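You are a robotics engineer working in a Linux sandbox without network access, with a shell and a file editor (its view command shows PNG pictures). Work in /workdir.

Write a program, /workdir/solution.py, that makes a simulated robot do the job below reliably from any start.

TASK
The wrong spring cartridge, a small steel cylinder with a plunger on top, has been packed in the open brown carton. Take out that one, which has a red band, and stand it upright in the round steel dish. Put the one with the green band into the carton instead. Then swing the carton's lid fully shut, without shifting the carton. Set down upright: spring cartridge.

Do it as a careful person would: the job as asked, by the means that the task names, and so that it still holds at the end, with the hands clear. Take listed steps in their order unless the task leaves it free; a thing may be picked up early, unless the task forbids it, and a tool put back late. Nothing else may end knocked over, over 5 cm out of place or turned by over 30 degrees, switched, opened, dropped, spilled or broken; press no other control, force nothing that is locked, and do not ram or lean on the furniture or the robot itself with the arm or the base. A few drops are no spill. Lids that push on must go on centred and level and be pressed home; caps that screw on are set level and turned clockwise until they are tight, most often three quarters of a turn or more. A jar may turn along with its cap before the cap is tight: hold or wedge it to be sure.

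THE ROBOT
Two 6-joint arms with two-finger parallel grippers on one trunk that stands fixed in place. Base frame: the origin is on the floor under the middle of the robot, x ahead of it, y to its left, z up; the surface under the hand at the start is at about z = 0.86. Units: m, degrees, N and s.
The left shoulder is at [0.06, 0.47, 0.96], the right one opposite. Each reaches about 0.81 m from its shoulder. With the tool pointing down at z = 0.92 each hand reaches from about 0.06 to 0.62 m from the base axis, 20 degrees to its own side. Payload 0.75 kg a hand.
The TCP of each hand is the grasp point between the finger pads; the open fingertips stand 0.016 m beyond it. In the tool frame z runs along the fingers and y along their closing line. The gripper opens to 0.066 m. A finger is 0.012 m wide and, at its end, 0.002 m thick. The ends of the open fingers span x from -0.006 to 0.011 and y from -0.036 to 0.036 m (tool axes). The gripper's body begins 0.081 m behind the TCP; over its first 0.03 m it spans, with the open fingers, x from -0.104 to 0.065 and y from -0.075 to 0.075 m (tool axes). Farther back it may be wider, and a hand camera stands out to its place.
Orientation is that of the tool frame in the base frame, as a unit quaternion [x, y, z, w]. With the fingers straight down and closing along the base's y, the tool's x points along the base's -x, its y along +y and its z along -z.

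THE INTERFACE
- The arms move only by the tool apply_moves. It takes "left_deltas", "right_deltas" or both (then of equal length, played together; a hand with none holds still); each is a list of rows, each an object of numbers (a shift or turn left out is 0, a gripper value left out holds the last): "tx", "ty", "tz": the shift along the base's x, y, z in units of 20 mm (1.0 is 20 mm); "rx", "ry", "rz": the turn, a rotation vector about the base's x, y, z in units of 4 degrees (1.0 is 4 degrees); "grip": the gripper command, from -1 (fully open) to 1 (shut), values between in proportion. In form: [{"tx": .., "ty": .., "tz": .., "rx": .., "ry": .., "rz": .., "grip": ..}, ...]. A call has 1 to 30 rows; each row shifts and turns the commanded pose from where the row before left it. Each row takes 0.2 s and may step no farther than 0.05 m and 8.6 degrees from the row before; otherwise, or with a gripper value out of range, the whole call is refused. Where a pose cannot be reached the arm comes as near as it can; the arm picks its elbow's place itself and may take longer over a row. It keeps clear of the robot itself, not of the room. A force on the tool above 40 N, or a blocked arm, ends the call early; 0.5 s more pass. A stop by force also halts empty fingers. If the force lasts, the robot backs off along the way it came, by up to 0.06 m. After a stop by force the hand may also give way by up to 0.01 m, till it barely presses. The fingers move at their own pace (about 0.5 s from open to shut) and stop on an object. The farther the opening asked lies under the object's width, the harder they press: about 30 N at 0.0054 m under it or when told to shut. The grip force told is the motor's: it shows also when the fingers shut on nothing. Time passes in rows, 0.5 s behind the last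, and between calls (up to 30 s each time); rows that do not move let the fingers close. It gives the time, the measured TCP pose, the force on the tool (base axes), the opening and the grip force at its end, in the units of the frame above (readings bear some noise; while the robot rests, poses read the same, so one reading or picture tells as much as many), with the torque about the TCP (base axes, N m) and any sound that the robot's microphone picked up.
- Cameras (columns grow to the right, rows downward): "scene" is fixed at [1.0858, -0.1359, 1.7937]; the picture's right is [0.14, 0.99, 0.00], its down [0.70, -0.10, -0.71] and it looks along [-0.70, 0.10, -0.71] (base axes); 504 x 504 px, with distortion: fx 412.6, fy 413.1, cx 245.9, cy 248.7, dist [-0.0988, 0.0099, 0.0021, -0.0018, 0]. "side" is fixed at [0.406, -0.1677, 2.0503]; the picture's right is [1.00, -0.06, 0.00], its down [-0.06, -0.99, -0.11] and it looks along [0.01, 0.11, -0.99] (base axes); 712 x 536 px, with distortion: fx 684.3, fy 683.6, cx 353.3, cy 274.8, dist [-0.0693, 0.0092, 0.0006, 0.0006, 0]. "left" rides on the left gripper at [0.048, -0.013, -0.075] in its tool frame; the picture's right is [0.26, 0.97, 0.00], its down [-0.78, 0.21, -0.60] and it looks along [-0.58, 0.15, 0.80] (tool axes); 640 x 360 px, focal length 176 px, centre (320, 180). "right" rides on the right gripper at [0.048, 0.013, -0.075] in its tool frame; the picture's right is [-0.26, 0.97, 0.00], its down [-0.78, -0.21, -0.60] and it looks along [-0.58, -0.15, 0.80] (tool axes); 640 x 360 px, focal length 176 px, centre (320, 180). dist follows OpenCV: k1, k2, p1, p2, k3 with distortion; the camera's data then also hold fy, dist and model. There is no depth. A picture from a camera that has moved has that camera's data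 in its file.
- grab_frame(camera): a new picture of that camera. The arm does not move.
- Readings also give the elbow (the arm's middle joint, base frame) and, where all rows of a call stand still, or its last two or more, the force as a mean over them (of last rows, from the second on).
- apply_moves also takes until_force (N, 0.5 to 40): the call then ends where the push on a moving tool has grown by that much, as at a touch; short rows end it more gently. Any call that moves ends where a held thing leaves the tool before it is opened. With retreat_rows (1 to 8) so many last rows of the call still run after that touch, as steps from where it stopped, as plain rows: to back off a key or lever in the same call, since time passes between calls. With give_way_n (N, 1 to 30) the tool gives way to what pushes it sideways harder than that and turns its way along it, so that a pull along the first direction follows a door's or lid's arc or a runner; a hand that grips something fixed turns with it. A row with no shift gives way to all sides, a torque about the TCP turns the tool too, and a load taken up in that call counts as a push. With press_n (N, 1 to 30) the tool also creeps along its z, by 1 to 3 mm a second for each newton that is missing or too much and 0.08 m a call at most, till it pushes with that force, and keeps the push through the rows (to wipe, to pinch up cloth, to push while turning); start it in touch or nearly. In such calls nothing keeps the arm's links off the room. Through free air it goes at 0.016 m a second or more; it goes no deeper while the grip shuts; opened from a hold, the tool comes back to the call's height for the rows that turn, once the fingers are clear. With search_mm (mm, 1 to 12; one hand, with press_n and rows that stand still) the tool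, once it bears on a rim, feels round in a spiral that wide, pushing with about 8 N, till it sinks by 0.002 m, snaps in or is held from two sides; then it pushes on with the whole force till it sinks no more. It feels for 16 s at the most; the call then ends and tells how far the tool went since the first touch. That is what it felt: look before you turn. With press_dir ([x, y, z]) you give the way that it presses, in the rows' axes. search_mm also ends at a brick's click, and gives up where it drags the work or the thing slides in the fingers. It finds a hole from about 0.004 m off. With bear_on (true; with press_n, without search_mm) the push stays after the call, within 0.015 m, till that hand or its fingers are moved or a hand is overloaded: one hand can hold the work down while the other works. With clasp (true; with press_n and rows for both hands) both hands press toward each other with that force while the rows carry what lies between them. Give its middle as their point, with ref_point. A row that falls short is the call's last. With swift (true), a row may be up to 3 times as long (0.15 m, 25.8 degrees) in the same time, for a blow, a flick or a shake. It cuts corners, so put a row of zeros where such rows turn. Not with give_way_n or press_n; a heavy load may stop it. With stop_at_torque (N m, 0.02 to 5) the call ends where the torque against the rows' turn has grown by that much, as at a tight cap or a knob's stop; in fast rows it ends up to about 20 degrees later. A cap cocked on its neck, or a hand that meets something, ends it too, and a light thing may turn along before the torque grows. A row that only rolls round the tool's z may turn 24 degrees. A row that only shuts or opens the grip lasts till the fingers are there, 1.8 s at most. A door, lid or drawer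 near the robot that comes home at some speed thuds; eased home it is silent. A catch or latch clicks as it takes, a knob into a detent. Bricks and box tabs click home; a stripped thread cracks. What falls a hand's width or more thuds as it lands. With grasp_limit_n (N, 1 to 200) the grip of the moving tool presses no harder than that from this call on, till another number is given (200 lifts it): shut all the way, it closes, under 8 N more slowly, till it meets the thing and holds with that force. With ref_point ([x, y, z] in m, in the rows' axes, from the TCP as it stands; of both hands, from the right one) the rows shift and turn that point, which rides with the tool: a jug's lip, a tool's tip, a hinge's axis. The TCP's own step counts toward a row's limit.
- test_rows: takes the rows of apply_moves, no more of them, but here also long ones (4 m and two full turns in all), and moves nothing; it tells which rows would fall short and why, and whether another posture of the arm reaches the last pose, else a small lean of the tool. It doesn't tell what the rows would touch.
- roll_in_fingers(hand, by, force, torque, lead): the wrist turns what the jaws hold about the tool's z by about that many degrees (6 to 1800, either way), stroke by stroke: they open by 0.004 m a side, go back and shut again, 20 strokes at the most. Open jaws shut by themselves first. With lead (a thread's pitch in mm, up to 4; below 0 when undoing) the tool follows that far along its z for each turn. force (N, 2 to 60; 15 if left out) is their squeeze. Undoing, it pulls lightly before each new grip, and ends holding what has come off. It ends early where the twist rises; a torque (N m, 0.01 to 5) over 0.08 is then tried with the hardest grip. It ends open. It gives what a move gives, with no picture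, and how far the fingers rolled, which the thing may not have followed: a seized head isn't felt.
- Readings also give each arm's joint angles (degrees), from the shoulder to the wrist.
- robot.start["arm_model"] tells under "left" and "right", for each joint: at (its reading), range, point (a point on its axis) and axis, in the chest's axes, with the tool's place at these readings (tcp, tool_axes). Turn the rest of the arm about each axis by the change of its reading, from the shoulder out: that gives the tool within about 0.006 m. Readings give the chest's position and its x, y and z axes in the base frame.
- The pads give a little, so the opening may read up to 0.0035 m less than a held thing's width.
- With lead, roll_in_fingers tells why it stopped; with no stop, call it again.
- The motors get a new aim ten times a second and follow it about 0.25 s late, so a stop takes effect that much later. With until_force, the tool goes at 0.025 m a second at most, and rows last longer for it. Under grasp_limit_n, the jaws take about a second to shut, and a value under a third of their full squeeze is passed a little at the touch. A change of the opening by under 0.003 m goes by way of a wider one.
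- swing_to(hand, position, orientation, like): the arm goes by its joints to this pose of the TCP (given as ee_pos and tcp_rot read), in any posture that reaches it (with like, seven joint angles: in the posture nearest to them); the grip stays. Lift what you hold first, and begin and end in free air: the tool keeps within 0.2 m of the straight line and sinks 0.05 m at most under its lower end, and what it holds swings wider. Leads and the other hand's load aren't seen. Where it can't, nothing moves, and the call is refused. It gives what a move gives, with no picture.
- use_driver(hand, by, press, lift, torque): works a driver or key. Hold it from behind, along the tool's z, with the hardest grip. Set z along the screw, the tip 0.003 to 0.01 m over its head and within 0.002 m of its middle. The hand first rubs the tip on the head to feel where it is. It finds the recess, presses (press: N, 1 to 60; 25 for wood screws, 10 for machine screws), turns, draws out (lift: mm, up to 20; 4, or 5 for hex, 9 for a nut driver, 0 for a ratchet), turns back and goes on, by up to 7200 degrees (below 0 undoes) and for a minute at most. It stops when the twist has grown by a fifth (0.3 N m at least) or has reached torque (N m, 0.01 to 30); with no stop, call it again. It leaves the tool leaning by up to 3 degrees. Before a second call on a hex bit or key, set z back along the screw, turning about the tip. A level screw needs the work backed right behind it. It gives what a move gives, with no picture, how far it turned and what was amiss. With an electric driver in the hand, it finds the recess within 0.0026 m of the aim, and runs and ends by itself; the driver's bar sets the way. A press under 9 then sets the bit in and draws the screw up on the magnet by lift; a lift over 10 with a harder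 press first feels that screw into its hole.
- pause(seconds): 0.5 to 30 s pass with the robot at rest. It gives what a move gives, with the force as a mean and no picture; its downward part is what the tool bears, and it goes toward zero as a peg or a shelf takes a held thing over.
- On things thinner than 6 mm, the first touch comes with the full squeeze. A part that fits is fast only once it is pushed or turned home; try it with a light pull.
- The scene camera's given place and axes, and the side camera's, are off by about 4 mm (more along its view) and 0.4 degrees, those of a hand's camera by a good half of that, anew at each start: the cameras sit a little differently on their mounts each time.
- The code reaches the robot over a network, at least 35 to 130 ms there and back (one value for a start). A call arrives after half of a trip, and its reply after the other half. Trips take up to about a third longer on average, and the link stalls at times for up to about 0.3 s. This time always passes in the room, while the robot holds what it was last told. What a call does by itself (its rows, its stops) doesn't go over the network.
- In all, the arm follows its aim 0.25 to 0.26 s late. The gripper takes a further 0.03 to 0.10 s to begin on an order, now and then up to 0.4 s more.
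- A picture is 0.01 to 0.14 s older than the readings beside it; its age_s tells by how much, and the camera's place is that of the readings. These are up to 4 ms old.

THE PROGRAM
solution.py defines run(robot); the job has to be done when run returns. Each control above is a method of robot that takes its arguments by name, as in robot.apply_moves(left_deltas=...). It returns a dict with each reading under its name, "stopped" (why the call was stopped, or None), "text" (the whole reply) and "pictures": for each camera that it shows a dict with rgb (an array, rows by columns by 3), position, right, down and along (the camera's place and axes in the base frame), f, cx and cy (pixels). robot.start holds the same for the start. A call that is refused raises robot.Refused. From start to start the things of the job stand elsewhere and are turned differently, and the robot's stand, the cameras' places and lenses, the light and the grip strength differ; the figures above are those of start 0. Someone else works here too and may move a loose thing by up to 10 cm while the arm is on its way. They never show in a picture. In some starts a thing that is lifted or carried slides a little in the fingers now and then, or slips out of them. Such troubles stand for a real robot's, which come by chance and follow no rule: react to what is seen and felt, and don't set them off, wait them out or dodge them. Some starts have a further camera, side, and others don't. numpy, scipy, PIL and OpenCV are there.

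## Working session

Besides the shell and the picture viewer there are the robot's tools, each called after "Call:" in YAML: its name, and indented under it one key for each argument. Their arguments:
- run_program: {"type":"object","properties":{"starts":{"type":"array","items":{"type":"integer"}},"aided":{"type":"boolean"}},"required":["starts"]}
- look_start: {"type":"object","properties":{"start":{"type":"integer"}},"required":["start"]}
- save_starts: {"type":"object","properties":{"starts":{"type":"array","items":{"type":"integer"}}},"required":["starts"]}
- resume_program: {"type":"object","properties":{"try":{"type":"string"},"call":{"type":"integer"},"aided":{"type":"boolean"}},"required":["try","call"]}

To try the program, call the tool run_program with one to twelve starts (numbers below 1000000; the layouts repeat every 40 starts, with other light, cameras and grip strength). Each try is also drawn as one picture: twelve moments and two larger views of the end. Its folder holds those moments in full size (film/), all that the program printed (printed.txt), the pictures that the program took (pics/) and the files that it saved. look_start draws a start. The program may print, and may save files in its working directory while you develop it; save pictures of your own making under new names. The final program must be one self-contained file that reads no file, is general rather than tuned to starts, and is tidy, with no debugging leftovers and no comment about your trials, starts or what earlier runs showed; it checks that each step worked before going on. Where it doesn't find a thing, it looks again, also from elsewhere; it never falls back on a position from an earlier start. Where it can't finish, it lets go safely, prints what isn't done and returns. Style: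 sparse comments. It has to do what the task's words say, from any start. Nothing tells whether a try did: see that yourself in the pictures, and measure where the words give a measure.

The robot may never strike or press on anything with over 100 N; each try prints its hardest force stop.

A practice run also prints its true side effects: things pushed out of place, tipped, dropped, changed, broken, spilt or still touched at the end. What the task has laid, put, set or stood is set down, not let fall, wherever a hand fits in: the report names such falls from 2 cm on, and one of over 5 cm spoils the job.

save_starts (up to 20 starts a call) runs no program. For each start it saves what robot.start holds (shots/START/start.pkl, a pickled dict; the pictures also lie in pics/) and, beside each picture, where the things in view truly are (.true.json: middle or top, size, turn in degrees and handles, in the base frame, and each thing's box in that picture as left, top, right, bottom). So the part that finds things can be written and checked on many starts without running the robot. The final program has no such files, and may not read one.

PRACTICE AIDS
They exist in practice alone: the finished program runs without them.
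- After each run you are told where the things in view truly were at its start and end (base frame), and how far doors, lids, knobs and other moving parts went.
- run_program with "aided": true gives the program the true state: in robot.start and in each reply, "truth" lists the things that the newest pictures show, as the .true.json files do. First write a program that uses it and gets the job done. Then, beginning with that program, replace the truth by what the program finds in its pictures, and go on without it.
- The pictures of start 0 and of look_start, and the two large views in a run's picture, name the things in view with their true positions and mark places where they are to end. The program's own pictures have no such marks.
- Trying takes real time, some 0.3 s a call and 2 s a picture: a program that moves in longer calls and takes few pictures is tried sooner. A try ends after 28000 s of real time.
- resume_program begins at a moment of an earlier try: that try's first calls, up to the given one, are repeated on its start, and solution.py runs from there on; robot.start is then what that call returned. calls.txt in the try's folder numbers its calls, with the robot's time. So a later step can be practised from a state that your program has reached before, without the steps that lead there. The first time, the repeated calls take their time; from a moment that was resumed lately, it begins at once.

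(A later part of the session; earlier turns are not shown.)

Call:
run_program:
  starts: [640,641,646,648]
  aided: true

```text
start 640: the program ran to its end; ended at 591 s after 416 calls; force stops 4, the hardest at 40 N; side effects: spring cartridge tipped; picture: runs/046_start640/film.png
truly, at the start (base frame, m): spring cartridge middle [0.5, -0.099, 0.876], turned -90.0 degrees; dish top [0.494, -0.302, 0.874], turned -1.0 degrees; spring cartridge middle [0.364, -0.324, 0.873], turned -138.0 degrees; parts carton middle [0.5, -0.1, 0.916], turned 0.0 degrees; carton lid middle [0.5, 0.011, 1.054], turned to 110.1 degrees (shut 0.0, open 175.0); cartridge plunger middle [0.364, -0.324, 0.892], slid to -0.0 (shut 0.0, open 0.009); steel parts dish middle [0.494, -0.302, 0.881], turned -1.0 degrees; tester power switch middle [0.578, 0.57, 0.895], turned to -35.0 degrees (shut -35.0, open 35.0); gauge spindle middle [0.639, 0.235, 0.998], slid to -0.0 (shut 0.0, open 0.03)
truly, at the end (base frame, m): spring cartridge middle [0.305, -0.281, 0.872], turned -117.0 degrees; dish top [0.494, -0.302, 0.874], turned -1.0 degrees; spring cartridge middle [0.364, -0.324, 0.873], turned -138.0 degrees; parts carton middle [0.475, -0.132, 0.916], turned -3.0 degrees; carton lid middle [0.481, 0.003, 1.041], turned to 128.4 degrees (shut 0.0, open 175.0); cartridge plunger middle [0.364, -0.324, 0.892], slid to -0.0 (shut 0.0, open 0.009); cartridge plunger middle [0.288, -0.273, 0.87], slid to -0.0 (shut 0.0, open 0.009); steel parts dish middle [0.494, -0.302, 0.881], turned -1.0 degrees; tester power switch middle [0.578, 0.57, 0.895], turned to -35.0 degrees (shut -35.0, open 35.0); gauge spindle middle [0.639, 0.235, 0.998], slid to -0.0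 (shut 0.0, open 0.03)
truly, parts that move: carton lid turns from 0 (shut) to 175 (open) degrees: 110.1 at the start, 110.1 to 128.4 on the way, 128.4 at the end; cartridge plunger slides from 0 (shut) to 9 (open) mm: -0 at the start, -0 to -0 on the way, -0 at the end; tester power switch turns from -35 (shut) to 35 (open) degrees: -35 at the start, -35 to -35 on the way, -35 at the end; gauge spindle slides from 0 (shut) to 30 (open) mm: -0 at the start, -0 to -0 on the way, -0 at the end; carton tuck flap turns from -4 (shut) to 35 (open) degrees: -4 at the start, -4 to -4 on the way, -4 at the end; lifting lever turns from 0 (shut) to 30 (open) degrees: 0 at the start, 0 to 0 on the way, 0 at the end; bagged adjusting bolt top turns from 0 (shut) to 70 (open) degrees: 0.3 at the start, 0.3 to 0.3 on the way, 0.3 at the end; gauge zero key slides from 0 (shut) to 2 (open) mm: -0 at the start, -0 to -0 on the way, -0 at the end
ROUND 0 True tries 1 time 189 stand [474, -87, -3.0] 118.8 [([317, -1, 873], 0), ([364, -324, 873], 0)]
ROUND 1 True tries 1 time 119 lay [475, -132, -3.0] 128.4 [([305, -275, 872], 95), ([364, -324, 873], 0)]
Trying again: stopped in row 1 (right hand): the force on the tool passed its limit at 40 N (the readings are from after the stop); the commanded pose is now the measured one.
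Trying again: stopped in row 2 (right hand): the force on the tool passed its limit at 40 N (the readings are from after the stop); the commanded pose is now the measured one.
Trying again: stopped in row 2 (right hand): the force on the tool passed its limit at 40 N (the readings are from after the stop); the commanded pose is now the measured one.
Trying again: stopped in row 2 (right hand): the force on the tool passed its limit at 40 N (the readings are from after the stop); the commanded pose is now the measured one.

start 641: the program ran to its end; ended at 532 s after 336 calls; force stops 0; side effects: spring cartridge tipped; spring cartridge is still touched; picture: runs/046_start641/film.png
truly, at the start (base frame, m): spring cartridge middle [0.45, 0.051, 0.876], turned -90.0 degrees; dish top [0.47, -0.15, 0.874], turned -90.0 degrees; spring cartridge middle [0.24, -0.209, 0.873], turned 157.0 degrees; parts carton middle [0.45, 0.05, 0.916], turned 0.0 degrees; carton lid middle [0.45, 0.161, 1.054], turned to 110.1 degrees (shut 0.0, open 175.0); carton tuck flap middle [0.45, 0.177, 1.128], turned to -4.0 degrees (shut -4.0, open 35.0); lifting lever middle [0.579, 0.321, 1.044], turned to 0.0 degrees (shut 0.0, open 30.0); gauge zero key middle [0.579, 0.385, 0.985], slid to -0.0 (shut 0.0, open 0.002); gauge spindle middle [0.589, 0.385, 0.998], slid to -0.0 (shut 0.0, open 0.03); sample key middle [0.52, 0.52, 0.888], slid to -0.0 (shut 0.0, open 0.002); tare key middle [0.52, 0.546, 0.888], slid to -0.0 (shut 0.0, open 0.002); cartridge plunger middle [0.24, -0.209, 0.892], slid to -0.0 (shut 0.0, open 0.009); height gauge middle [0.615, 0.385, 0.967], turned -90.0 degrees; counting scale middle [0.61, 0.57, 0.886], turned -90.0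 degrees; bagged timing belt middle [0.627, -0.458, 0.865], turned 6.0 degrees
truly, at the end (base frame, m): spring cartridge middle [0.306, 0.467, 1.143], turned 94.0 degrees; dish top [0.47, -0.15, 0.874], turned -90.0 degrees; spring cartridge middle [0.24, -0.209, 0.873], turned 157.0 degrees; parts carton middle [0.423, 0.019, 0.916], turned 15.0 degrees; carton lid middle [0.381, 0.181, 0.982], turned to 175.0 degrees (shut 0.0, open 175.0); cartridge plunger middle [0.29, 0.464, 1.134], slid to -0.0 (shut 0.0, open 0.009); carton tuck flap middle [0.362, 0.253, 1.0], turned to -4.0 degrees (shut -4.0, open 35.0); lifting lever middle [0.579, 0.321, 1.044], turned to 0.0 degrees (shut 0.0, open 30.0); gauge zero key middle [0.579, 0.385, 0.985], slid to -0.0 (shut 0.0, open 0.002); gauge spindle middle [0.589, 0.385, 0.998], slid to -0.0 (shut 0.0, open 0.03); sample key middle [0.52, 0.52, 0.888], slid to -0.0 (shut 0.0, open 0.002); tare key middle [0.52, 0.546, 0.888], slid to -0.0 (shut 0.0, open 0.002); cartridge plunger middle [0.24, -0.209, 0.892], slid to -0.0 (shut 0.0, open 0.009); height gauge middle [0.615, 0.385, 0.967], turned -90.0 degrees; counting scale middle [0.61, 0.57, 0.886], turned -90.0 degrees; bagged timing belt middle [0.627, -0.458, 0.865], turned 6.0 degrees
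truly, parts that move: carton lid turns from 0 (shut) to 175 (open) degrees: 110.1 at the start, 110.1 to 175 on the way, 175 at the end; carton tuck flap turns from -4 (shut) to 35 (open) degrees: -4 at the start, -4 to -4 on the way, -4 at the end; lifting lever turns from 0 (shut) to 30 (open) degrees: 0 at the start, 0 to 0 on the way, 0 at the end; gauge zero key slides from 0 (shut) to 2 (open) mm: -0 at the start, -0 to -0 on the way, -0 at the end; gauge spindle slides from 0 (shut) to 30 (open) mm: -0 at the start, -0 to -0 on the way, -0 at the end; sample key slides from 0 (shut) to 2 (open) mm: -0 at the start, -0 to -0 on the way, -0 at the end; tare key slides from 0 (shut) to 2 (open) mm: -0 at the start, -0 to -0 on the way, -0 at the end; cartridge plunger slides from 0 (shut) to 9 (open) mm: -0 at the start, -0 to -0 on the way, -0 at the end
Trying again: the cartridge is out of sight.
Trying again: the cartridge slipped out of the fingers.
Trying again: the hand is held up.
Giving up: there is no place to set the cartridge down.
ROUND 0 False tries 3 time 353 None [423, 19, 15.0] 175.0 [([381, -34, 875], 96), ([240, -209, 873], 0)]

start 646: the program ran to its end; ended at 521 s after 305 calls; force stops 0; side effects: spring cartridge tipped; spring cartridge on the floor; spring cartridge was dropped, not set down; picture: runs/046_start646/film.png
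truly, at the start (base frame, m): spring cartridge middle [0.45, -0.049, 0.876], turned -90.0 degrees; dish top [0.421, -0.332, 0.874], turned -159.0 degrees; spring cartridge middle [0.282, -0.134, 0.873], turned 150.0 degrees; parts carton middle [0.45, -0.05, 0.916], turned 0.0 degrees; carton lid middle [0.45, 0.061, 1.054], turned to 110.1 degrees (shut 0.0, open 175.0); steel parts dish middle [0.421, -0.332, 0.881], turned -159.0 degrees; tare key middle [0.52, 0.446, 0.888], slid to -0.0 (shut 0.0, open 0.002); sample key middle [0.52, 0.42, 0.888], slid to -0.0 (shut 0.0, open 0.002); gauge zero key middle [0.579, 0.285, 0.985], slid to -0.0 (shut 0.0, open 0.002); gauge spindle middle [0.589, 0.285, 0.998], slid to -0.0 (shut 0.0, open 0.03); tester power switch middle [0.528, 0.62, 0.895], turned to -35.0 degrees (shut -35.0, open 35.0); lifting lever middle [0.579, 0.221, 1.044], turned to 0.0 degrees (shut 0.0, open 30.0); counting scale middle [0.61, 0.47, 0.886], turned -90.0 degrees; carton tuck flap middle [0.45, 0.077, 1.128], turned to -4.0 degrees (shut -4.0, open 35.0); cartridge plunger middle [0.282, -0.134, 0.892], slid to -0.0 (shut 0.0, open 0.009); bagged timing belt middle [0.62, -0.43, 0.865], turned 16.0 degrees
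truly, at the end (base frame, m): spring cartridge middle [-0.32, -0.851, 0.012], turned 32.0 degrees; dish top [0.421, -0.332, 0.874], turned -159.0 degrees; spring cartridge middle [0.282, -0.134, 0.873], turned 150.0 degrees; parts carton middle [0.449, -0.044, 0.916], turned 2.0 degrees; carton lid middle [0.446, 0.067, 1.054], turned to 109.9 degrees (shut 0.0, open 175.0); steel parts dish middle [0.421, -0.332, 0.881], turned -159.0 degrees; tare key middle [0.52, 0.446, 0.888], slid to -0.0 (shut 0.0, open 0.002); sample key middle [0.52, 0.42, 0.888], slid to -0.0 (shut 0.0, open 0.002); gauge zero key middle [0.579, 0.285, 0.985], slid to -0.0 (shut 0.0, open 0.002); gauge spindle middle [0.589, 0.285, 0.998], slid to -0.0 (shut 0.0, open 0.03); tester power switch middle [0.528, 0.62, 0.895], turned to -35.0 degrees (shut -35.0, open 35.0); lifting lever middle [0.579, 0.221, 1.044], turned to 0.0 degrees (shut 0.0, open 30.0); counting scale middle [0.61, 0.47, 0.886], turned -90.0 degrees; carton tuck flap middle [0.446, 0.082, 1.128], turned to -4.0 degrees (shut -4.0, open 35.0); cartridge plunger middle [0.282, -0.134, 0.892], slid to -0.0 (shut 0.0, open 0.009); bagged timing belt middle [0.62, -0.43, 0.865], turned 16.0 degrees
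truly, parts that move: carton lid turns from 0 (shut) to 175 (open) degrees: 110.1 at the start, 109.8 to 110.1 on the way, 109.9 at the end; tare key slides from 0 (shut) to 2 (open) mm: -0 at the start, -0 to -0 on the way, -0 at the end; sample key slides from 0 (shut) to 2 (open) mm: -0 at the start, -0 to -0 on the way, -0 at the end; gauge zero key slides from 0 (shut) to 2 (open) mm: -0 at the start, -0 to -0 on the way, -0 at the end; gauge spindle slides from 0 (shut) to 30 (open) mm: -0 at the start, -0 to -0 on the way, -0 at the end; tester power switch turns from -35 (shut) to 35 (open) degrees: -35 at the start, -35 to -35 on the way, -35 at the end; lifting lever turns from 0 (shut) to 30 (open) degrees: 0 at the start, 0 to 0 on the way, 0 at the end; carton tuck flap turns from -4 (shut) to 35 (open) degrees: -4 at the start, -4 to -4 on the way, -4 at the end
ROUND 0 True tries 1 time 89 lay [449, -44, 2.0] 109.9 [([298, -375, 874], 95), ([282, -134, 873], 0)]
Giving up: the red cartridge can't be found.

start 648: the program ran to its end; ended at 880 s after 625 calls; force stops 2, the hardest at 40 N; side effects: spring cartridge was dropped, not set down; picture: runs/046_start648/film.png
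truly, at the start (base frame, m): spring cartridge middle [0.5, -0.049, 0.876], turned -90.0 degrees; dish top [0.435, -0.354, 0.874], turned 170.0 degrees; spring cartridge middle [0.416, -0.164, 0.873], turned -157.0 degrees; parts carton middle [0.5, -0.05, 0.916], turned 0.0 degrees; carton lid middle [0.5, 0.061, 1.054], turned to 110.1 degrees (shut 0.0, open 175.0); steel parts dish middle [0.435, -0.354, 0.881], turned 170.0 degrees; tare key middle [0.57, 0.446, 0.888], slid to -0.0 (shut 0.0, open 0.002); sample key middle [0.57, 0.42, 0.888], slid to -0.0 (shut 0.0, open 0.002); tester power switch middle [0.578, 0.62, 0.895], turned to -35.0 degrees (shut -35.0, open 35.0); gauge zero key middle [0.629, 0.285, 0.985], slid to -0.0 (shut 0.0, open 0.002); gauge spindle middle [0.639, 0.285, 0.998], slid to -0.0 (shut 0.0, open 0.03); cartridge plunger middle [0.416, -0.164, 0.892], slid to -0.0 (shut 0.0, open 0.009); lifting lever middle [0.629, 0.221, 1.044], turned to 0.0 degrees (shut 0.0, open 30.0); carton tuck flap middle [0.5, 0.077, 1.128], turned to -4.0 degrees (shut -4.0, open 35.0)
truly, at the end (base frame, m): spring cartridge middle [0.44, -0.328, 0.887], turned 78.0 degrees; dish top [0.435, -0.354, 0.874], turned 170.0 degrees; spring cartridge middle [0.416, -0.164, 0.873], turned -157.0 degrees; parts carton middle [0.529, -0.057, 0.916], turned 1.0 degrees; carton lid middle [0.526, 0.075, 1.042], turned to 126.6 degrees (shut 0.0, open 175.0); cartridge plunger middle [0.44, -0.328, 0.906], slid to -0.0 (shut 0.0, open 0.009); steel parts dish middle [0.435, -0.354, 0.881], turned 170.0 degrees; tare key middle [0.57, 0.446, 0.888], slid to -0.0 (shut 0.0, open 0.002); sample key middle [0.57, 0.42, 0.888], slid to -0.0 (shut 0.0,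 open 0.002); cartridge plunger middle [0.416, -0.164, 0.892], slid to -0.0 (shut 0.0, open 0.009); tester power switch middle [0.578, 0.62, 0.895], turned to -35.0 degrees (shut -35.0, open 35.0); gauge zero key middle [0.629, 0.285, 0.985], slid to -0.0 (shut 0.0, open 0.002); gauge spindle middle [0.639, 0.285, 0.998], slid to -0.0 (shut 0.0, open 0.03); carton tuck flap middle [0.525, 0.111, 1.109], turned to -4.0 degrees (shut -4.0, open 35.0); lifting lever middle [0.629, 0.221, 1.044], turned to 0.0 degrees (shut 0.0, open 30.0)
truly, parts that move: carton lid turns from 0 (shut) to 175 (open) degrees: 110.1 at the start, 109.9 to 126.6 on the way, 126.6 at the end; tare key slides from 0 (shut) to 2 (open) mm: -0 at the start, -0 to -0 on the way, -0 at the end; sample key slides from 0 (shut) to 2 (open) mm: -0 at the start, -0 to -0 on the way, -0 at the end; tester power switch turns from -35 (shut) to 35 (open) degrees: -35 at the start, -35 to -35 on the way, -35 at the end; gauge zero key slides from 0 (shut) to 2 (open) mm: -0 at the start, -0 to -0 on the way, -0 at the end; gauge spindle slides from 0 (shut) to 30 (open) mm: -0 at the start, -0 to -0 on the way, -0 at the end; cartridge plunger slides from 0 (shut) to 9 (open) mm: -0 at the start, -0 to -0 on the way, -0 at the end; lifting lever turns from 0 (shut) to 30 (open) degrees: 0 at the start, 0 to 0 on the way, 0 at the end
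Trying again: stopped in row 3 (right hand): the force on the tool passed its limit at 40 N (the readings are from after the stop); the commanded pose is now the measured one.
ROUND 0 True tries 2 time 104 lay [501, -48, 1.0] 110.0 [([347, -178, 872], 96), ([416, -164, 873], 0)]
Trying again: things are not where they were seen.
Trying again: things are not where they were seen.
Trying again: stopped in row 2 (right hand): the force on the tool passed its limit at 40 N (the readings are from after the stop); the commanded pose is now the measured one.
ROUND 1 True tries 2 time 170 lay [493, -53, 1.0] 111.0 [([327, -177, 872], 95), ([416, -164, 873], 0)]
Trying again: things are not where they were seen.
ROUND 2 True tries 2 time 245 lay [529, -57, 1.0] 126.6 [([343, -140, 872], 96), ([416, -164, 873], 0)]
```

```bash
cd /workdir && cat br.py; python br.py 046_start640 | cut -c1-230 | head -120
```

```text
import sys,re,glob
# brief trace: python br.py RUN [from to]
r,_,s=sys.argv[1].partition('_');d=sorted(glob.glob(f'/workdir/runs/{int(r):03d}_start{s or "*"}'))[0];L=open(d+'/trace.txt').read().split('\n')
if len(sys.argv)>2:
    a,b=map(float,sys.argv[2:4])
    for l in L:
        try: t=float(l[:6])
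        except: t=a
        if a<=t<=b: print(re.sub(r"'(parts|carton|dish|lid)': ",'',l)[:150])
else:
    o=[]
    for l in L:
        t=l[:6].strip().split('.')[0];x=l[7:].strip()
        if x.startswith('BEGIN'): x[6:12]!='survey' and o.append(f"{t}:{x[6:].split()[0]}")
        elif x.startswith('SAY'): o.append(f"{t}:<{x[4:].replace('Trying again: ','')[:50]}>")
        elif x.startswith('DROP'): o.append('DROP')
        elif x.startswith('lidseen'): o.append(x)
        elif x.startswith('drop ') and not any(y==x.split()[1] for y in o[-1:]): o.append(x.split()[1])
        elif x.startswith('!!'): o.append(f"{t}:!!"+('SLIP' if 'left the tool' in x else x[3:70]))
        elif x.startswith('touch'): o.append(x)
        elif x.startswith('choose'): o.append(re.sub(r'np.int64|[(),]','',x))
        elif x.startswith('reach off') and int(x.split()[2])>7: o.append(f"{t}:off{x.split()[2]}")
        elif x.startswith('grip 0 ') and float(x.split()[2])>0.001: o.append('gap'+x.split()[2])
        elif x.startswith('DONE'): o.append(t+' '+re.sub(r"'(parts|carton|dish|lid)': ",'',x))
        elif 'Error' in l or 'Failed' in l or 'Refused' in l: o.append(l)
    print(d[14:],re.sub(r'(\d+):!!stopped in row[^<]*<stopped in row[^>]*force[^>]*>',r'\1:F40',' '.join(o)).replace("'",''))Traceback (most recent call last):
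  File "/workdir/br.py", line 3, in <module>
    r,_,s=sys.argv[1].partition('_');d=sorted(glob.glob(f'/workdir/runs/{int(r):03d}_start{s or "*"}'))[0];L=open(d+'/trace.txt').read().split('\n')
                                       ~~~~~~~~~~~~~~~~~~~~~~~~~~~~~~~~~~~~~~~~~~~~~~~~~~~~~~~~~~~~~~~~^^^
IndexError: list index out of range
```

```bash
cd /workdir && for s in 640 641 646 648; do python br.py 46_$s; echo; done
```

```text
046_start640 choose r body dish 17 19:pick gap0.0211 76:!!None [heard: thud] DROP choose r body stand -25 152:pick gap0.0208 216:put stand touch -13 load ([-3, 0, 24], 49) 265:<ROUND 0 True tries 1 time 189 stand [474, -87, -3.> choose r body dish 19 280:pick gap0.0213 341:!!None [heard: thud] DROP choose r body lay 9 354:pick gap0.0267 404:put lay touch -15 load ([5, 1, 16], -79) 460:<ROUND 1 True tries 1 time 119 lay [475, -132, -3.0> choose r body stand -2 471:pick 491:F40 choose r body stand -1 503:pick 521:F40 choose r body stand -1 531:pick 553:F40 choose r body stand -3 567:pick 586:F40 591 DONE 416 {[([305, -281, 872], 96), ([364, -324, 873], 0)], [494, -302], [475, -132, -3.0], 128.4}

046_start641 choose r body dish 4 21:pick 40:<the cartridge is out of sight.> choose l body stand -17 65:pick gap0.023 153:!!None [heard: click, thud] DROP 190:!!short row 16 (row 16: joint 5 at its end (1 is at the shoulder); s choose l body lay -34 255:pick gap0.0256 331:put lay stand lay stand 337:off10 339:!!SLIP 339:<the cartridge slipped out of the fingers.> 356:!!short row 10 (row 10: joint 5 at its end (1 is at the shoulder); s choose r body lay -17 367:pick 412:off9 412:<the hand is held up.> choose l body lay -17 440:pick gap0.025 506:put lay stand lay 506:<Giving up: there is no place to set the cartridge > 506:<ROUND 0 False tries 3 time 353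 None [423, 19, 15.0> 532 DONE 336 {[([306, 467, 1143], 116), ([240, -209, 873], 0)], [470, -150], [423, 19, 15.0], 175.0}

046_start646 choose r body dish 15 19:pick gap0.0212 74:!!None [heard: click] DROP choose r body lay -2 87:pick 120:!!None [heard: click, click] gap0.0315 120:put lay stand lay touch -1 load ([-1, -6, 12], 154) 163:<ROUND 0 True tries 1 time 89 lay [449, -44, 2.0] 1> 271:!!None [heard: thud] 358:off9 445:!!short row 5 (row 5: the arm cant take that pose from this posture 446:!!short row 1 (row 1: the arm cant take that pose from this posture 448:!!short row 1 (row 1: the arm cant take that pose from this posture 449:!!short row 1 (row 1: the arm cant take that pose from this posture 451:!!short row 1 (row 1: the arm cant take that pose from this posture 452:off44 508:<Giving up: the red cartridge cant be found.> 520 DONE 305 {[([-320, -851, 12], 95), ([282, -134, 873], 0)], [421, -332], [449, -44, 2.0], 109.9}

046_start648 choose r body dish 12 19:pick gap0.021 66:!!short row 23 (row 23: the arm is stretched; short by 0.009 m and 1 67:!!short row 1 (row 1: the arm is stretched; short by 0.006 m and 0.0 69:!!short row 1 (row 1: the arm is stretched; short by 0.006 m and 0.0 71:!!short row 1 (row 1: the arm is stretched; short by 0.007 m and 0.0 72:off11 76:!!short row 1 (row 1: the arm is stretched; short by 0.008 m and 1.0 77:off14 78:!!None [heard: thud] DROP 80:F40 choose r body lay 7 93:pick gap0.0216 130:put lay touch 3 load ([1, 1, 15], -54) 182:<ROUND 0 True tries 2 time 104 lay [501, -48, 1.0] > choose r body dish -2 195:pick 208:<things are not where they were seen.> choose r body stand 7 222:pick 238:<things are not where they were seen.> choose r body stand 7 251:pick gap0.0213 DROP choose r body lay -11 319:pick 362:F40 choose r body lay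 -10 386:pick gap0.0216 421:put lay touch -1 load ([-2, 0, 11], -91) 470:<ROUND 1 True tries 2 time 170 lay [493, -53, 1.0] > choose r body stand 4 489:pick gap0.0286 530:off36 535:off16 536:!!None [heard: thud] DROP 540:off32 554:off11 562:off18 choose r body lay -26 562:pick 572:off9 577:off14 583:off18 588:off20 594:off21 600:off22 602:<things are not where they were seen.> 608:off24 613:off22 621:off22 636:off16 choose r body lay -26 636:pick 647:off15 652:off23 658:off19 664:off21 gap0.0249 703:put lay 709:off15 713:off23 717:off25 722:off21 726:off22 731:off24 735:off23 740:off24 746:off22 lay touch -4 load ([2, -1, 9], 138) 781:<ROUND 2 True tries 2 time 245 lay [529, -57, 1.0] > choose r body dish -2 797:pick gap0.021 823:put dish touch -5 load ([-2, -3, 20], -36) 879 DONE 625 {[([440, -328, 887], 0), ([416, -164, 873], 0)], [435, -354], [529, -57, 1.0], 126.6}
```

```bash
cd /workdir && python br.py 46_640 76 270 | grep -v "  hand\|  route" | cut -c1-170
```

```text
  76.6    !! None ['heard: thud']
  76.6 grip 0.046 0.0459 [ 398  -60 1016]
  76.6 DROP
  76.6 BEGIN survey
  82.8 #12 call 53 scene {[([399, -39, 876], 0), ([364, -324, 873], 0)], [494, -302], [500, -100, 0.0], 110.2}
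  82.8 #13 call 54 side {[([399, -39, 876], 0), ([364, -324, 873], 0)], [494, -302], [500, -100, 0.0], 110.2}
  82.8 carton [498 -96] [ -0.5 110. ] 0.76
  82.8 dish [ 492 -297] 0.75
  89.5 #14 call 57 right {[([399, -39, 876], 0), ([364, -324, 873], 0)], [494, -302], [500, -100, 0.0], 110.2}
  89.5    at [ 436 -154 1024] want [ 435 -155 1026][40 32  0] dz -1 E [-0.7 -1.  -3.1] gap 0.0459
  89.5    spots [[418, -36]]
  89.5    cart [523 -78 902] moved [23 22 23] axis [ 3. 57. -7.] fit 0.08 red -0.01
  89.5    cart [404 -40 871] moved [-14  -4  -8] axis [-2. -2. 57.] fit 0.32 red 0.15
  97.3 #15 call 60 right {[([399, -39, 876], 0), ([364, -324, 873], 0)], [494, -302], [500, -100, 0.0], 110.2}
  97.3    at [335 -21 956] want [334 -22 960][-19  44   0] dz -1 E [-2.9 -0.7 -2. ] gap 0.0459
  97.3    spots []
  97.3    cart [399 -36 858] moved [ -4   9 -21] axis [-57.   3.  -5.] fit 0.14 red 0.0
  97.3    spots [[362, -320], [402, -36]]
  97.3    way [334 -22 960][-19  44   0] [ 334  -22 1035][-19  44   0] [20 20 20 20 20 20]
 108.4 #16 call 67 right {[([399, -39, 876], 0), ([364, -324, 873], 0)], [494, -302], [500, -100, 0.0], 110.2}
 108.4    at [ 288 -359 1018] want [ 285 -358 1023][26 32  0] dz -2 E [-0.3 -4.2 -2.4] gap 0.0459
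 108.4    spots [[393, -316], [363, -325]]
 108.4    cart [ 373 -322  884] moved [11 -2  8] axis [-4. -1. 57.] fit 0.65 red -0.15
 108.4    cart [ 379 -320  876] moved [-14  -4   0] axis [-2.  0. 57.] fit 0.62 red -0.15
 108.4    cart [ 373 -322  883] moved [10  3  7] axis [-4. -1. 57.] fit 0.65 red -0.15
 114.1 #17 call 70 right {[([399, -39, 876], 0), ([364, -324, 873], 0)], [494, -302], [500, -100, 0.0], 110.2}
 114.1    at [ 389 -120 1023] want [ 390 -121 1023][82 32  0] dz -2 E [-0.3 -4.2 -2.4] gap 0.0459
 114.1    spots [[415, -44]]
 114.1    cart [402 -40 879] moved [ 0 -4  0] axis [-4.  2. 57.] fit 0.37 red 0.19
 114.1    cart [402 -41 880] moved [-13   3   1] axis [-3.  3. 57.] fit 0.38 red 0.19
 121.2 #18 call 73 right {[([399, -39, 876], 0), ([364, -324, 873], 0)], [494, -302], [500, -100, 0.0], 110.2}
 121.2    at [331 -29 958] want [331 -29 962][-9 44  0] dz -4 E [-2.4  0.3 -2. ] gap 0.0459
 121.2    spots []
 121.2    cart [394 -35 869] moved [ -8   5 -10] axis [56.  4. -8.] fit 0.22 red -0.0
 121.2    way [331 -29 962][-9 44  0] [ 331  -29 1037][-9 44  0] [20 20 20 20 20 20]
 130.9 #19 call 79 right {[([399, -39, 876], 0), ([364, -324, 873], 0)], [494, -302], [500, -100, 0.0], 110.2}
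 130.9    at [ 412 -330 1037] want [ 412 -329 1037][22 32  0] dz -4 E [-0.9 -4.  -1.1] gap 0.0459
 130.9    spots []
 130.9    cart [ 494 -274  899] moved [ 2 23  9] axis [ 55.  -8. -13.] fit 0.17 red -0.0
 130.9    cart [ 528 -318  885] moved [ -1 -16  -5] axis [ 41.  38. -12.] fit 0.18 red 0.0
 130.9    cart [ 497 -260  882] moved [-18  15  -8] axis [56.  4. -9.] fit 0.21 red -0.0
 130.9    cart [ 480 -262  889] moved [-6  6 -1] axis [ 53.  16. -12.] fit 0.21 red -0.0
 130.9    cart [ 467 -267  898] moved [ 4 20  8] axis [ 51.  24. -11.] fit 0.21 red 0.0
 130.9    cart [ 465 -336  891] moved [  2 -18   1] axis [-42. -38.  -6.] fit 0.09 red -0.0
 130.9    cart [ 498 -345  897] moved [11 -9  7] axis [ 54.  11. -14.] fit 0.2 red 0.0
 130.9    cart [ 511 -345  883] moved [ -4 -15  -7] axis [ 54.  13. -13.] fit 0.19 red 0.0
 139.9 #20 call 82 right {[([399, -39, 876], 0), ([364, -324, 873], 0)], [494, -302], [500, -100, 0.0], 110.2}
 139.9    at [ 453 -116  975] want [ 453 -116  978][ 9 28  0] dz -7 E [-1.1 -1.3 -1. ] gap 0.0459
 139.9    spots []
 139.9    cart [ 493 -118  877] moved [ -7 -10  -2] axis [49. 28. -4.] fit 0.05 red 0.0
 139.9    way [ 453 -116  978][ 9 28  0] [ 453 -116 1023][ 9 28  0] [20 20 20 20]
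 147.3 #21 call 87 right {[([399, -39, 876], 0), ([364, -324, 873], 0)], [494, -302], [500, -100, 0.0], 110.2}
 147.3    at [ 398 -166 1042] want [ 399 -164 1046][53 12  0] dz 1 E [-0.9 -3.  -0.6] gap 0.0459
 147.3    spots []
 147.3    cart [ 425 -161  874] moved [  8 -22  -5] axis [-1. 57.  4.] fit 0.18 red 0.0
 152.7 #22 call 90 right {[([399, -39, 876], 0), ([364, -324, 873], 0)], [494, -302], [500, -100, 0.0], 110.2}
 152.7    at [435 -95 978] want [434 -94 978][110  28   0] dz 5 E [-6.7 -1.3 -3.4] gap 0.0459
 152.7    spots [[395, -28]]
 152.7    cart [400 -45 883] moved [-18   5   4] axis [ 4. -4. 57.] fit 0.66 red 0.45
 152.7 found red [399 -42 881] [ 0.  0. 10.] 0.66
 152.7    grasp right 0.0 -34 [405 -47 892][137  44  -2]
 152.7    grasp left 0.0 -670 [391 -38 891][-49  47  12]
 152.7    grasp right 0.017 -25 [405 -48 908][143  48  -7]
 152.7    grasp left 0.017 -680 [391 -37 908][-53  47  15]
 152.7    grasp right 0.0 -25 [406 -47 891][132  48   0]
 152.7    grasp left 0.0 -52 [394 -37 892][-53  39  12]
 152.7    grasp right 0.017 -25 [406 -47 908][130  48   0]
 152.7    grasp left 0.017 -52 [393 -36 909][-50  44   9]
 152.7    grasp right 0.0 -25 [406 -47 891][132  48   0]
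 152.7 choose ('r', 'body', 'stand', np.int64(-25))
 152.7 BEGIN pick
 162.6 grip 0.046 0.0459 [436 -95 970]
 162.6    grasp right 0.0 -25 [406 -47 891][132  48   0]
 162.6    way [406 -47 891][132  48   0] [ 438  -74 1026][127  42   2] [-4  4 10 18 20 20 20 20 20 20]
 162.6    way [434 -94 978][110  28   0] [ 434  -94 1023][110  28   0] [20 20 20 20]
 170.6 #23 call 98 right {[([399, -39, 876], 0), ([364, -324, 873], 0)], [494, -302], [500, -100, 0.0], 110.2}
 170.6    at [ 439  -74 1023] want [ 438  -74 1026][127  42   2] dz -3 E [-4.4  1.4 -1. ] gap 0.0459
 170.6    cart [394 -54 884] moved [ -5 -12   3] axis [ 5.  2. 57.] fit 0.68 red 0.46
 170.6    grasp right 0.0 -13 [403 -54 890][131  48   2]
 170.6    way [403 -54 890][131  48   2] [ 420  -74 1025][131  39   6] [ 1  9 13 19 20 20 20 20 20 20]
 179.6 #24 call 106 right {[([399, -39, 876], 0), ([364, -324, 873], 0)], [494, -302], [500, -100, 0.0], 110.2}
 179.6    at [421 -73 978] want [420 -74 980][131  39   6] dz -4 E [-8.1  2.8  1.2] gap 0.0459
 179.6    cart [395 -45 883] moved [3 8 4] axis [ 6. -2. 57.] fit 0.71 red 0.5
 186.3 #25 call 112 right {[([399, -39, 876], 0), ([364, -324, 873], 0)], [494, -302], [500, -100, 0.0], 110.2}
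 186.3    at [424 -66 935] want [424 -67 935][131  39   6] dz -6 E [-5.   3.6  1.8] gap 0.0459
 186.3    cart [397 -42 880] moved [4 1 1] axis [ 5. -1. 57.] fit 0.68 red 0.55
 198.5 #26 call 124 right {[([389, -35, 876], 0), ([364, -324, 873], 0)], [494, -302], [488, -97, -1.0], 113.0}
 198.5    at [407 -43 886] want [408 -42 890][131  48   2] dz -6 E [-4.7  2.3  1.3] gap 0.0459
 198.5    cart [393 -38 880] moved [-4  3  1] axis [ 0. -0. 57.] fit 0.71 red 0.41
 204.2 #27 call 130 right {[([386, -31, 876], 0), ([364, -324, 873], 0)], [494, -302], [483, -94, -2.0], 114.7}
 204.2    at [403 -39 887] want [404 -39 890][131  48   2] dz -8 E [-3.8  1.5  2.2] gap 0.0459
 204.2    cart [389 -34 880] moved [-4  4  1] axis [ 2.  1. 57.] fit 0.72 red 0.44
 210.0 #28 call 136 right {[([382, -26, 876], 0), ([364, -324, 873], 0)], [494, -302], [479, -90, -3.0], 116.2}
 210.0    at [400 -34 892] want [400 -35 890][131  48   2] dz -8 E [-4.1  1.5  3.3] gap 0.0459
 210.0    cart [386 -29 880] moved [-4  4  1] axis [ 1.  1. 57.] fit 0.71 red 0.42
 216.2 grip 0 0.0208 [394 -30 890]
 216.2 BEGIN put
 216.2    drop stand 17 [314 -12 887][17 49  0]
 216.2    drop stand 17 [314 -12 887][17 49  0]
 216.2    way [314 -12 887][17 49  0] [ 314  -12 1052][17 49  0] [20 20 20 20 20 20 20 20 20 20 20 20]
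 216.2    way [397 -30 890][131  48   2] [ 422  -57 1055][121  45   6] [-4  5 12 18 20 20 20 20 20 20 20 20]
 238.8 #29 call 157 right {[([331, -2, 1051], 6), ([364, -324, 873], 0)], [494, -302], [474, -87, -3.0], 118.8}
 238.8    at [ 315  -11 1053] want [ 314  -12 1052][17 49  0] dz -8 E [-4.4  1.5  4.5] gap 0.0208
 238.8    cart [ 333   -5 1039] moved [12  3 -2] axis [ 3.  0. 57.] fit 0.64 red 0.38
 238.8    drop stand 18 [301 -14 888][11 51  0]
 238.8    way [301 -14 888][11 51  0] [ 301  -14 1053][11 51  0] [20 20 20 20 20 20 20 20 20 20 20 20]
 244.6 #30 call 162 right {[([317, -5, 978], 7), ([364, -324, 873], 0)], [494, -302], [474, -87, -3.0], 118.8}
 244.6    at [301 -14 978] want [301 -14 978][11 51  0] dz -8 E [-4.4  1.5  4.5] gap 0.0208
 244.6    cart [320 -11 966] moved [0 0 0] axis [-1. -0. 57.] fit 0.75 red 0.44
 248.6 #31 call 166 right {[([316, -5, 933], 7), ([364, -324, 873], 0)], [494, -302], [474, -87, -3.0], 118.8}
 248.6    at [300 -14 933] want [301 -13 933][11 51  0] dz -8 E [-4.4  1.5  4.5] gap 0.0208
 248.6    cart [320 -11 921] moved [0 1 0] axis [-1. -0. 57.] fit 0.74 red 0.45
 251.3 #32 call 169 right {[([316, -2, 903], 7), ([364, -324, 873], 0)], [494, -302], [474, -87, -3.0], 118.8}
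 251.3    at [300 -12 904] want [301 -14 904][11 51  0] dz -8 E [-4.4  1.5  4.5] gap 0.0208
 251.3    cart [320  -9 891] moved [0 0 0] axis [-1.  0. 57.] fit 0.75 red 0.49
 262.9 touch -13 load ([-3, 0, 24], 49)
 265.5 grip 0.046 0.0459 [302 -12 876]
 265.5 SAY ROUND 0 True tries 1 time 189 stand [474, -87, -3.0] 118.8 [([317, -1, 873], 0), ([364, -324, 873], 0)]
 265.5 BEGIN survey
 265.5    way [300 -14 899][11 51  0] [ 300  -14 1034][11 51  0] [20 20 20 20 20 20 20 20 20 20]
```

```bash
cd /workdir && python br.py 46_640 341 530 | grep -v "  hand\|  route\|spots\|grasp left" | cut -c1-170
```

```text
 341.8    !! None ['heard: thud']
 341.8 grip 0.046 0.0459 [ 378  -54 1019]
 341.8 DROP
 341.8 BEGIN survey
 347.6 #41 call 240 scene {[([426, -44, 875], 95), ([364, -324, 873], 0)], [494, -302], [474, -87, -3.0], 118.8}
 347.6 #42 call 241 side {[([426, -44, 875], 95), ([364, -324, 873], 0)], [494, -302], [474, -87, -3.0], 118.8}
 347.6 carton [472 -82] [ -3.5 118. ] 0.74
 347.6 dish [ 492 -297] 0.75
 354.5 #43 call 244 right {[([426, -44, 875], 95), ([364, -324, 873], 0)], [494, -302], [474, -87, -3.0], 118.8}
 354.5    at [ 410 -140 1023] want [ 410 -141 1026][43 32  0] dz 0 E [-4.4  1.5  4.5] gap 0.0459
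 354.5    cart [499 -72 907] moved [27 10 28] axis [ 6. 56. -6.] fit 0.12 red -0.01
 354.5    cart [428 -51 876] moved [ 6 13 -3] axis [  1. -57.  -5.] fit 0.64 red 0.58
 354.5 found red [428 -50 875] [  0. -10.  -1.] 0.64
 354.5    grasp right 0.0 -15 [430 -52 884][86 33 12]
 354.5    grasp right 0.0 -8 [430 -52 884][86 33 12]
 354.5    grasp right 0.0 9 [430 -52 884][95 30 10]
 354.5    grasp right 0.0 9 [430 -52 884][95 30 10]
 354.5 choose ('r', 'body', 'lay', np.int64(9))
 354.5 BEGIN pick
 362.5 grip 0.057 0.057 [ 410 -139 1022]
 362.5    grasp right 0.0 9 [430 -52 884][95 30 10]
 362.5    way [430 -52 884][95 30 10] [ 430  -46 1034][95 30  8] [14 19 20 20 20 20 20 20 20 20 20]
 367.5 #44 call 249 right {[([426, -44, 875], 95), ([364, -324, 873], 0)], [494, -302], [474, -87, -3.0], 118.8}
 367.5    at [ 429  -45 1033] want [ 430  -46 1034][95 30  8] dz -2 E [-1.1 -0.7 -1.6] gap 0.057
 367.5    cart [424 -42 878] moved [-4  8  3] axis [  2. -57.  -6.] fit 0.66 red 0.65
 367.5    grasp right 0.0 8 [425 -43 884][88 31 11]
 367.5    way [425 -43 884][88 31 11] [ 426  -34 1034][88 31 13] [10 18 20 20 20 20 20 20 20 20 20]
 378.6 #45 call 259 right {[([426, -44, 875], 95), ([364, -324, 873], 0)], [494, -302], [474, -87, -3.0], 118.8}
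 378.6    at [426 -33 976] want [426 -34 974][93 31 13] dz -3 E [-0.5  1.  -2. ] gap 0.057
 378.6    cart [427 -45 876] moved [ 3 -5  1] axis [  0. -57.  -6.] fit 0.63 red 0.66
 385.2 #46 call 265 right {[([426, -44, 875], 95), ([364, -324, 873], 0)], [494, -302], [474, -87, -3.0], 118.8}
 385.2    at [429 -39 929] want [429 -38 929][93 31 13] dz -5 E [-1.5 -0.  -2.3] gap 0.057
 385.2    cart [427 -46 873] moved [ 1 -1 -2] axis [ -0. -57.  -4.] fit 0.59 red 0.67
 392.6 #47 call 272 right {[([426, -52, 875], 95), ([364, -324, 873], 0)], [494, -302], [474, -95, -3.0], 123.1}
 392.6    at [428 -47 886] want [429 -49 884][88 31 11] dz -5 E [-3.1 -0.4 -2.1] gap 0.0567
 392.6    cart [428 -56 875] moved [ 1 -9  0] axis [  0. -57.  -2.] fit 0.69 red 0.61
 397.5 #48 call 277 right {[([430, -64, 875], 95), ([364, -324, 873], 0)], [494, -302], [477, -108, -3.0], 123.8}
 397.5    at [432 -60 885] want [430 -58 884][88 31 11] dz -6 E [-4.2  0.1 -1.5] gap 0.0559
 397.5    cart [432 -69 874] moved [  4 -13  -1] axis [  3. -57.  -4.] fit 0.69 red 0.58
 401.4 #49 call 281 right {[([432, -76, 875], 95), ([364, -324, 873], 0)], [494, -302], [481, -118, -1.0], 125.6}
 401.4    at [434 -71 885] want [434 -71 884][88 31 11] dz -6 E [-5.6 -0.4 -0.1] gap 0.0564
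 401.4    cart [436 -80 873] moved [  3 -12  -2] axis [  5. -57.  -2.] fit 0.71 red 0.62
 404.9 grip 0 0.0267 [443 -91 882]
 404.9 BEGIN put
 404.9    drop lay -3 [ 341 -244  882][99 22  0]
 404.9    drop lay -3 [ 341 -244  882][99 22  0]
 404.9    way [ 341 -244  882][99 22  0] [ 391 -244 1062][99 22  0] [20 20 20 20 20 20 20 20 20 20 20 20 20]
 404.9    way [437 -83 884][88 31 11] [ 438  -71 1049][88 22 13] [-9  6 14 20 20 20 20 20 20 20 20 20]
 428.9 #50 call 303 right {[([390, -256, 1052], 94), ([364, -324, 873], 0)], [494, -302], [475, -132, -3.0], 128.4}
 428.9    at [ 391 -246 1057] want [ 391 -244 1062][99 22  0] dz -7 E [-7.1 -0.8  1.1] gap 0.0259
 428.9    cart [ 389 -234 1042] moved [-1  2 -6] axis [  2. -55.  14.] fit 0.3 red -0.0
 428.9    cart [ 389 -242 1039] moved [ 0 -6  0] axis [  5. -55. -13.] fit 0.41 red 0.52
 428.9    cart [ 389 -233 1029] moved [-1  3 -3] axis [  7. -56.   9.] fit 0.36 red 0.36
 428.9    drop lay 10 [ 314 -276  891][-10  14   0]
 428.9    way [ 314 -276  891][-10  14   0] [ 389 -276 1056][-10  14   0] [20 20 20 20 20 20 20 20 20 20 20 20]
 437.2 #51 call 307 right {[([379, -272, 981], 81), ([364, -324, 873], 0)], [494, -302], [475, -132, -3.0], 128.4}
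 437.2    at [ 388 -276  979] want [ 389 -276  981][-10  14   0] dz -7 E [-7.1 -0.8  1.1] gap 0.0259
 437.2    cart [ 388 -277  961] moved [-1 -2  0] axis [-55.  15.  -6.] fit 0.51 red 0.71
 437.2    cart [ 393 -279  957] moved [ 4 -3  4] axis [-54.  16.  -8.] fit 0.46 red 0.74
 437.2    cart [ 394 -276  948] moved [ 5 -1  3] axis [-56.   9.  -7.] fit 0.24 red -0.02
 443.0 #52 call 312 right {[([332, -271, 939], 80), ([364, -324, 873], 0)], [494, -302], [475, -132, -3.0], 128.4}
 443.0    at [ 341 -276  937] want [ 340 -274  936][-10  14   0] dz -7 E [-7.1 -0.8  1.1] gap 0.0259
 443.0    cart [ 340 -275  921] moved [-1  1  2] axis [-55.  12.  -7.] fit 0.53 red 0.74
 443.0    cart [ 345 -277  916] moved [ 4 -1  6] axis [-55.  10. -11.] fit 0.53 red 0.74
 443.0    cart [ 348 -276  904] moved [7 0 1] axis [-56.   8.  -4.] fit 0.24 red -0.01
 445.2 #53 call 314 right {[([307, -273, 906], 81), ([364, -324, 873], 0)], [494, -302], [475, -132, -3.0], 128.4}
 445.2    at [ 316 -278  904] want [ 316 -275  904][-10  14   0] dz -7 E [-7.1 -0.8  1.1] gap 0.0259
 445.2    cart [ 316 -277  887] moved [ 1  1 -1] axis [-55.  15.  -4.] fit 0.51 red 0.75
 445.2    cart [ 321 -279  882] moved [ 6 -1  3] axis [-55.  10. -12.] fit 0.49 red 0.73
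 445.2    cart [ 321 -278  881] moved [ 6  0 10] axis [-56.   4.  -9.] fit 0.44 red 0.72
 458.3 touch -15 load ([5, 1, 16], -79)
 460.5 grip 0.046 0.0456 [ 316 -275  875]
 460.5 SAY ROUND 1 True tries 1 time 119 lay [475, -132, -3.0] 128.4 [([305, -275, 872], 95), ([364, -324, 873], 0)]
 460.5 BEGIN survey
 460.5    way [ 315 -276  899][-10  14   0] [ 315 -276 1034][-10  14   0] [20 20 20 20 20 20 20 20 20 20]
 466.9 #54 call 331 scene {[([305, -275, 872], 95), ([364, -324, 873], 0)], [494, -302], [475, -132, -3.0], 128.4}
 466.9 #55 call 332 side {[([305, -275, 872], 95), ([364, -324, 873], 0)], [494, -302], [475, -132, -3.0], 128.4}
 466.9 carton [ 473 -127] [ -2.9 128. ] 0.75
 466.9 dish [ 492 -296] 0.77
 471.2 #56 call 334 right {[([305, -275, 872], 95), ([364, -324, 873], 0)], [494, -302], [475, -132, -3.0], 128.4}
 471.2    at [ 247 -329 1019] want [ 248 -327 1023][37 32  0] dz -7 E [-7.1 -0.8  1.1] gap 0.0456
 471.2    cart [ 301 -287  865] moved [-15 -12 -11] axis [-53.  18.  -9.] fit 0.59 red 0.55
 471.2 found red [ 297 -290  871] [-9.  3. -1.] 0.59
 471.2    grasp right 0.0 -3 [ 291 -288  878][-16  58  -1]
 471.2    grasp right 0.0 -2 [ 292 -288  878][-19  51   0]
 471.2    grasp right 0.0 -2 [ 292 -288  878][-19  51   0]
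 471.2 choose ('r', 'body', 'stand', np.int64(-2))
 471.2 BEGIN pick
 475.3 grip 0.046 0.0456 [ 247 -328 1018]
 475.3    grasp right 0.0 -2 [ 292 -288  878][-19  51   0]
 475.3    way [ 292 -288  878][-19  51   0] [ 292 -288 1028][-19  51   0] [11 20 20 20 20 20 20 20 20 20 20]
 479.1 #57 call 338 right {[([305, -275, 872], 95), ([364, -324, 873], 0)], [494, -302], [475, -132, -3.0], 128.4}
 479.1    at [ 292 -288 1030] want [ 292 -288 1028][-19  51   0] dz -7 E [-7.1 -0.8  1.1] gap 0.0456
 479.1    cart [ 320 -310  879] moved [ 23 -20   8] axis [-55.  15.  -2.] fit 0.08 red 0.0
 479.1    grasp right 0.0 -1 [ 292 -288  878][-19  51   0]
 479.1    way [ 292 -288  878][-19  51   0] [ 292 -288 1028][-19  51   0] [11 20 20 20 20 20 20 20 20 20 20]
 482.4 #58 call 341 right {[([305, -275, 872], 95), ([364, -324, 873], 0)], [494, -302], [475, -132, -3.0], 128.4}
 482.4    at [ 290 -290  968] want [ 292 -288  968][-19  51   0] dz -7 E [-7.1 -0.8  1.1] gap 0.0456
 482.4    cart [ 300 -299  864] moved [ 3 -9 -7] axis [-53.  21.   2.] fit 0.2 red 0.01
 484.1 #59 call 343 right {[([305, -275, 872], 95), ([364, -324, 873], 0)], [494, -302], [475, -132, -3.0], 128.4}
 484.1    at [ 291 -291  923] want [ 292 -288  923][-19  51   0] dz -7 E [-7.1 -0.8  1.1] gap 0.0456
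 484.1    cart [ 298 -290  859] moved [  1   0 -12] axis [-54.  18.  -7.] fit 0.65 red 0.64
 488.2 #60 call 347 right {[([305, -275, 872], 95), ([364, -324, 873], 0)], [494, -302], [475, -132, -3.0], 128.4}
 488.2    at [ 291 -287  881] want [ 290 -287  880][-19  51   0] dz 4 E [-7.1 -0.8  1.1] gap 0.0456
 488.2    cart [ 301 -284  872] moved [5 5 0] axis [-53.  20.  -2.] fit 0.65 red 0.2
 490.6 #61 call 350 right {[([305, -275, 872], 95), ([364, -324, 873], 0)], [494, -302], [475, -132, -3.0], 128.4}
 490.6    at [ 296 -283  881] want [ 295 -282  880][-19  51   0] dz 4 E [-7.1 -0.8  1.1] gap 0.0467
 490.6    cart [ 302 -284  872] moved [1 0 0] axis [-53.  19.  -8.] fit 0.67 red 0.21
 491.8    !! stopped in row 1 (right hand): the force on the tool passed its limit at 40 N (the readings are from after the stop); the commanded pose 
 491.8 SAY Trying again: stopped in row 1 (right hand): the force on the tool passed its limit at 40 N (the readings are from after the stop); the com
 491.8 BEGIN survey
 491.8    way [ 298 -282  880][-17  52  -1] [ 298 -282 1030][-17  52  -1] [15 20 20 20 20 20 20 20 20 20 20]
 499.0 #62 call 356 scene {[([305, -281, 872], 96), ([364, -324, 873], 0)], [494, -302], [475, -132, -3.0], 128.4}
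 499.0 #63 call 357 side {[([305, -281, 872], 96), ([364, -324, 873], 0)], [494, -302], [475, -132, -3.0], 128.4}
 499.0 carton [ 473 -127] [ -2.9 128. ] 0.75
 499.0 dish [ 492 -296] 0.76
 503.4 #64 call 359 right {[([305, -281, 872], 96), ([364, -324, 873], 0)], [494, -302], [475, -132, -3.0], 128.4}
 503.4    at [ 234 -337 1016] want [ 234 -337 1019][37 32  0] dz 4 E [-7.1 -0.8  1.1] gap 0.0354
 503.4    cart [ 300 -291  876] moved [-2 -6  0] axis [-53.  19. -11.] fit 0.57 red 0.53
 503.4 found red [ 303 -289  873] [-9.  3. -1.] 0.57
 503.4    grasp right 0.0 -2 [ 295 -286  877][160 -48   0]
 503.4    grasp right 0.0 -1 [ 299 -288  881][-20  40   0]
 503.4    grasp right 0.0 -1 [ 299 -288  881][-20  40   0]
 503.4 choose ('r', 'body', 'stand', np.int64(-1))
 503.4 BEGIN pick
 507.7 grip 0.046 0.0462 [ 234 -337 1015]
 507.7    grasp right 0.0 -1 [ 299 -288  881][-20  40   0]
 507.7    way [ 299 -288  881][-20  40   0] [ 299 -288 1031][-20  40   0] [18 20 20 20 20 20 20 20 20 20 20]
 511.6 #65 call 363 right {[([305, -281, 872], 96), ([364, -324, 873], 0)], [494, -302], [475, -132, -3.0], 128.4}
 511.6    at [ 297 -290 1028] want [ 299 -288 1031][-20  40   0] dz 4 E [-7.1 -0.8  1.1] gap 0.0462
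 511.6    cart [ 318 -305  882] moved [ 15 -16   9] axis [-56.  10.  -5.] fit 0.13 red 0.0
 511.6    grasp right 0.0 0 [ 299 -288  881][-20  41   0]
 511.6    way [ 299 -288  881][-20  41   0] [ 299 -288 1031][-20  41   0] [17 20 20 20 20 20 20 20 20 20 20]
 514.8 #66 call 366 right {[([305, -281, 872], 96), ([364, -324, 873], 0)], [494, -302], [475, -132, -3.0], 128.4}
 514.8    at [ 297 -289  972] want [ 299 -288  971][-20  41   0] dz 4 E [-7.1 -0.8  1.1] gap 0.0462
 514.8    cart [ 296 -296  873] moved [-7 -7  0] axis [-53.  20.  -5.] fit 0.69 red 0.64
 516.5 #67 call 368 right {[([305, -281, 872], 96), ([364, -324, 873], 0)], [494, -302], [475, -132, -3.0], 128.4}
 516.5    at [ 293 -293  929] want [ 292 -294  925][-20  41   0] dz 4 E [-7.1 -0.8  1.1] gap 0.0462
 516.5    cart [ 299 -292  870] moved [ 3  4 -2] axis [-53.  20.  -9.] fit 0.64 red 0.6
 519.2 #68 call 371 right {[([305, -281, 872], 96), ([364, -324, 873], 0)], [494, -302], [475, -132, -3.0], 128.4}
 519.2    at [ 295 -290  884] want [ 295 -291  880][-20  41   0] dz 5 E [-7.1 -0.8  1.1] gap 0.0467
 519.2    cart [ 300 -287  873] moved [2 5 1] axis [-53.  21.  -5.] fit 0.73 red 0.44
 521.4    !! stopped in row 2 (right hand): the force on the tool passed its limit at 40 N (the readings are from after the stop); the commanded pose 
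 521.4 SAY Trying again: stopped in row 2 (right hand): the force on the tool passed its limit at 40 N (the readings are from after the stop); the com
 521.4 BEGIN survey
 521.4    way [ 296 -288  883][-19  41   0] [ 296 -288 1033][-19  41   0] [19 20 20 20 20 20 20 20 20 20 20]
 526.6 #69 call 376 scene {[([305, -281, 872], 96), ([364, -324, 873], 0)], [494, -302], [475, -132, -3.0], 128.4}
 526.6 #70 call 377 side {[([305, -281, 872], 96), ([364, -324, 873], 0)], [494, -302], [475, -132, -3.0], 128.4}
 526.6 carton [ 473 -127] [ -2.9 128. ] 0.75
 526.6 dish [ 492 -296] 0.77
```

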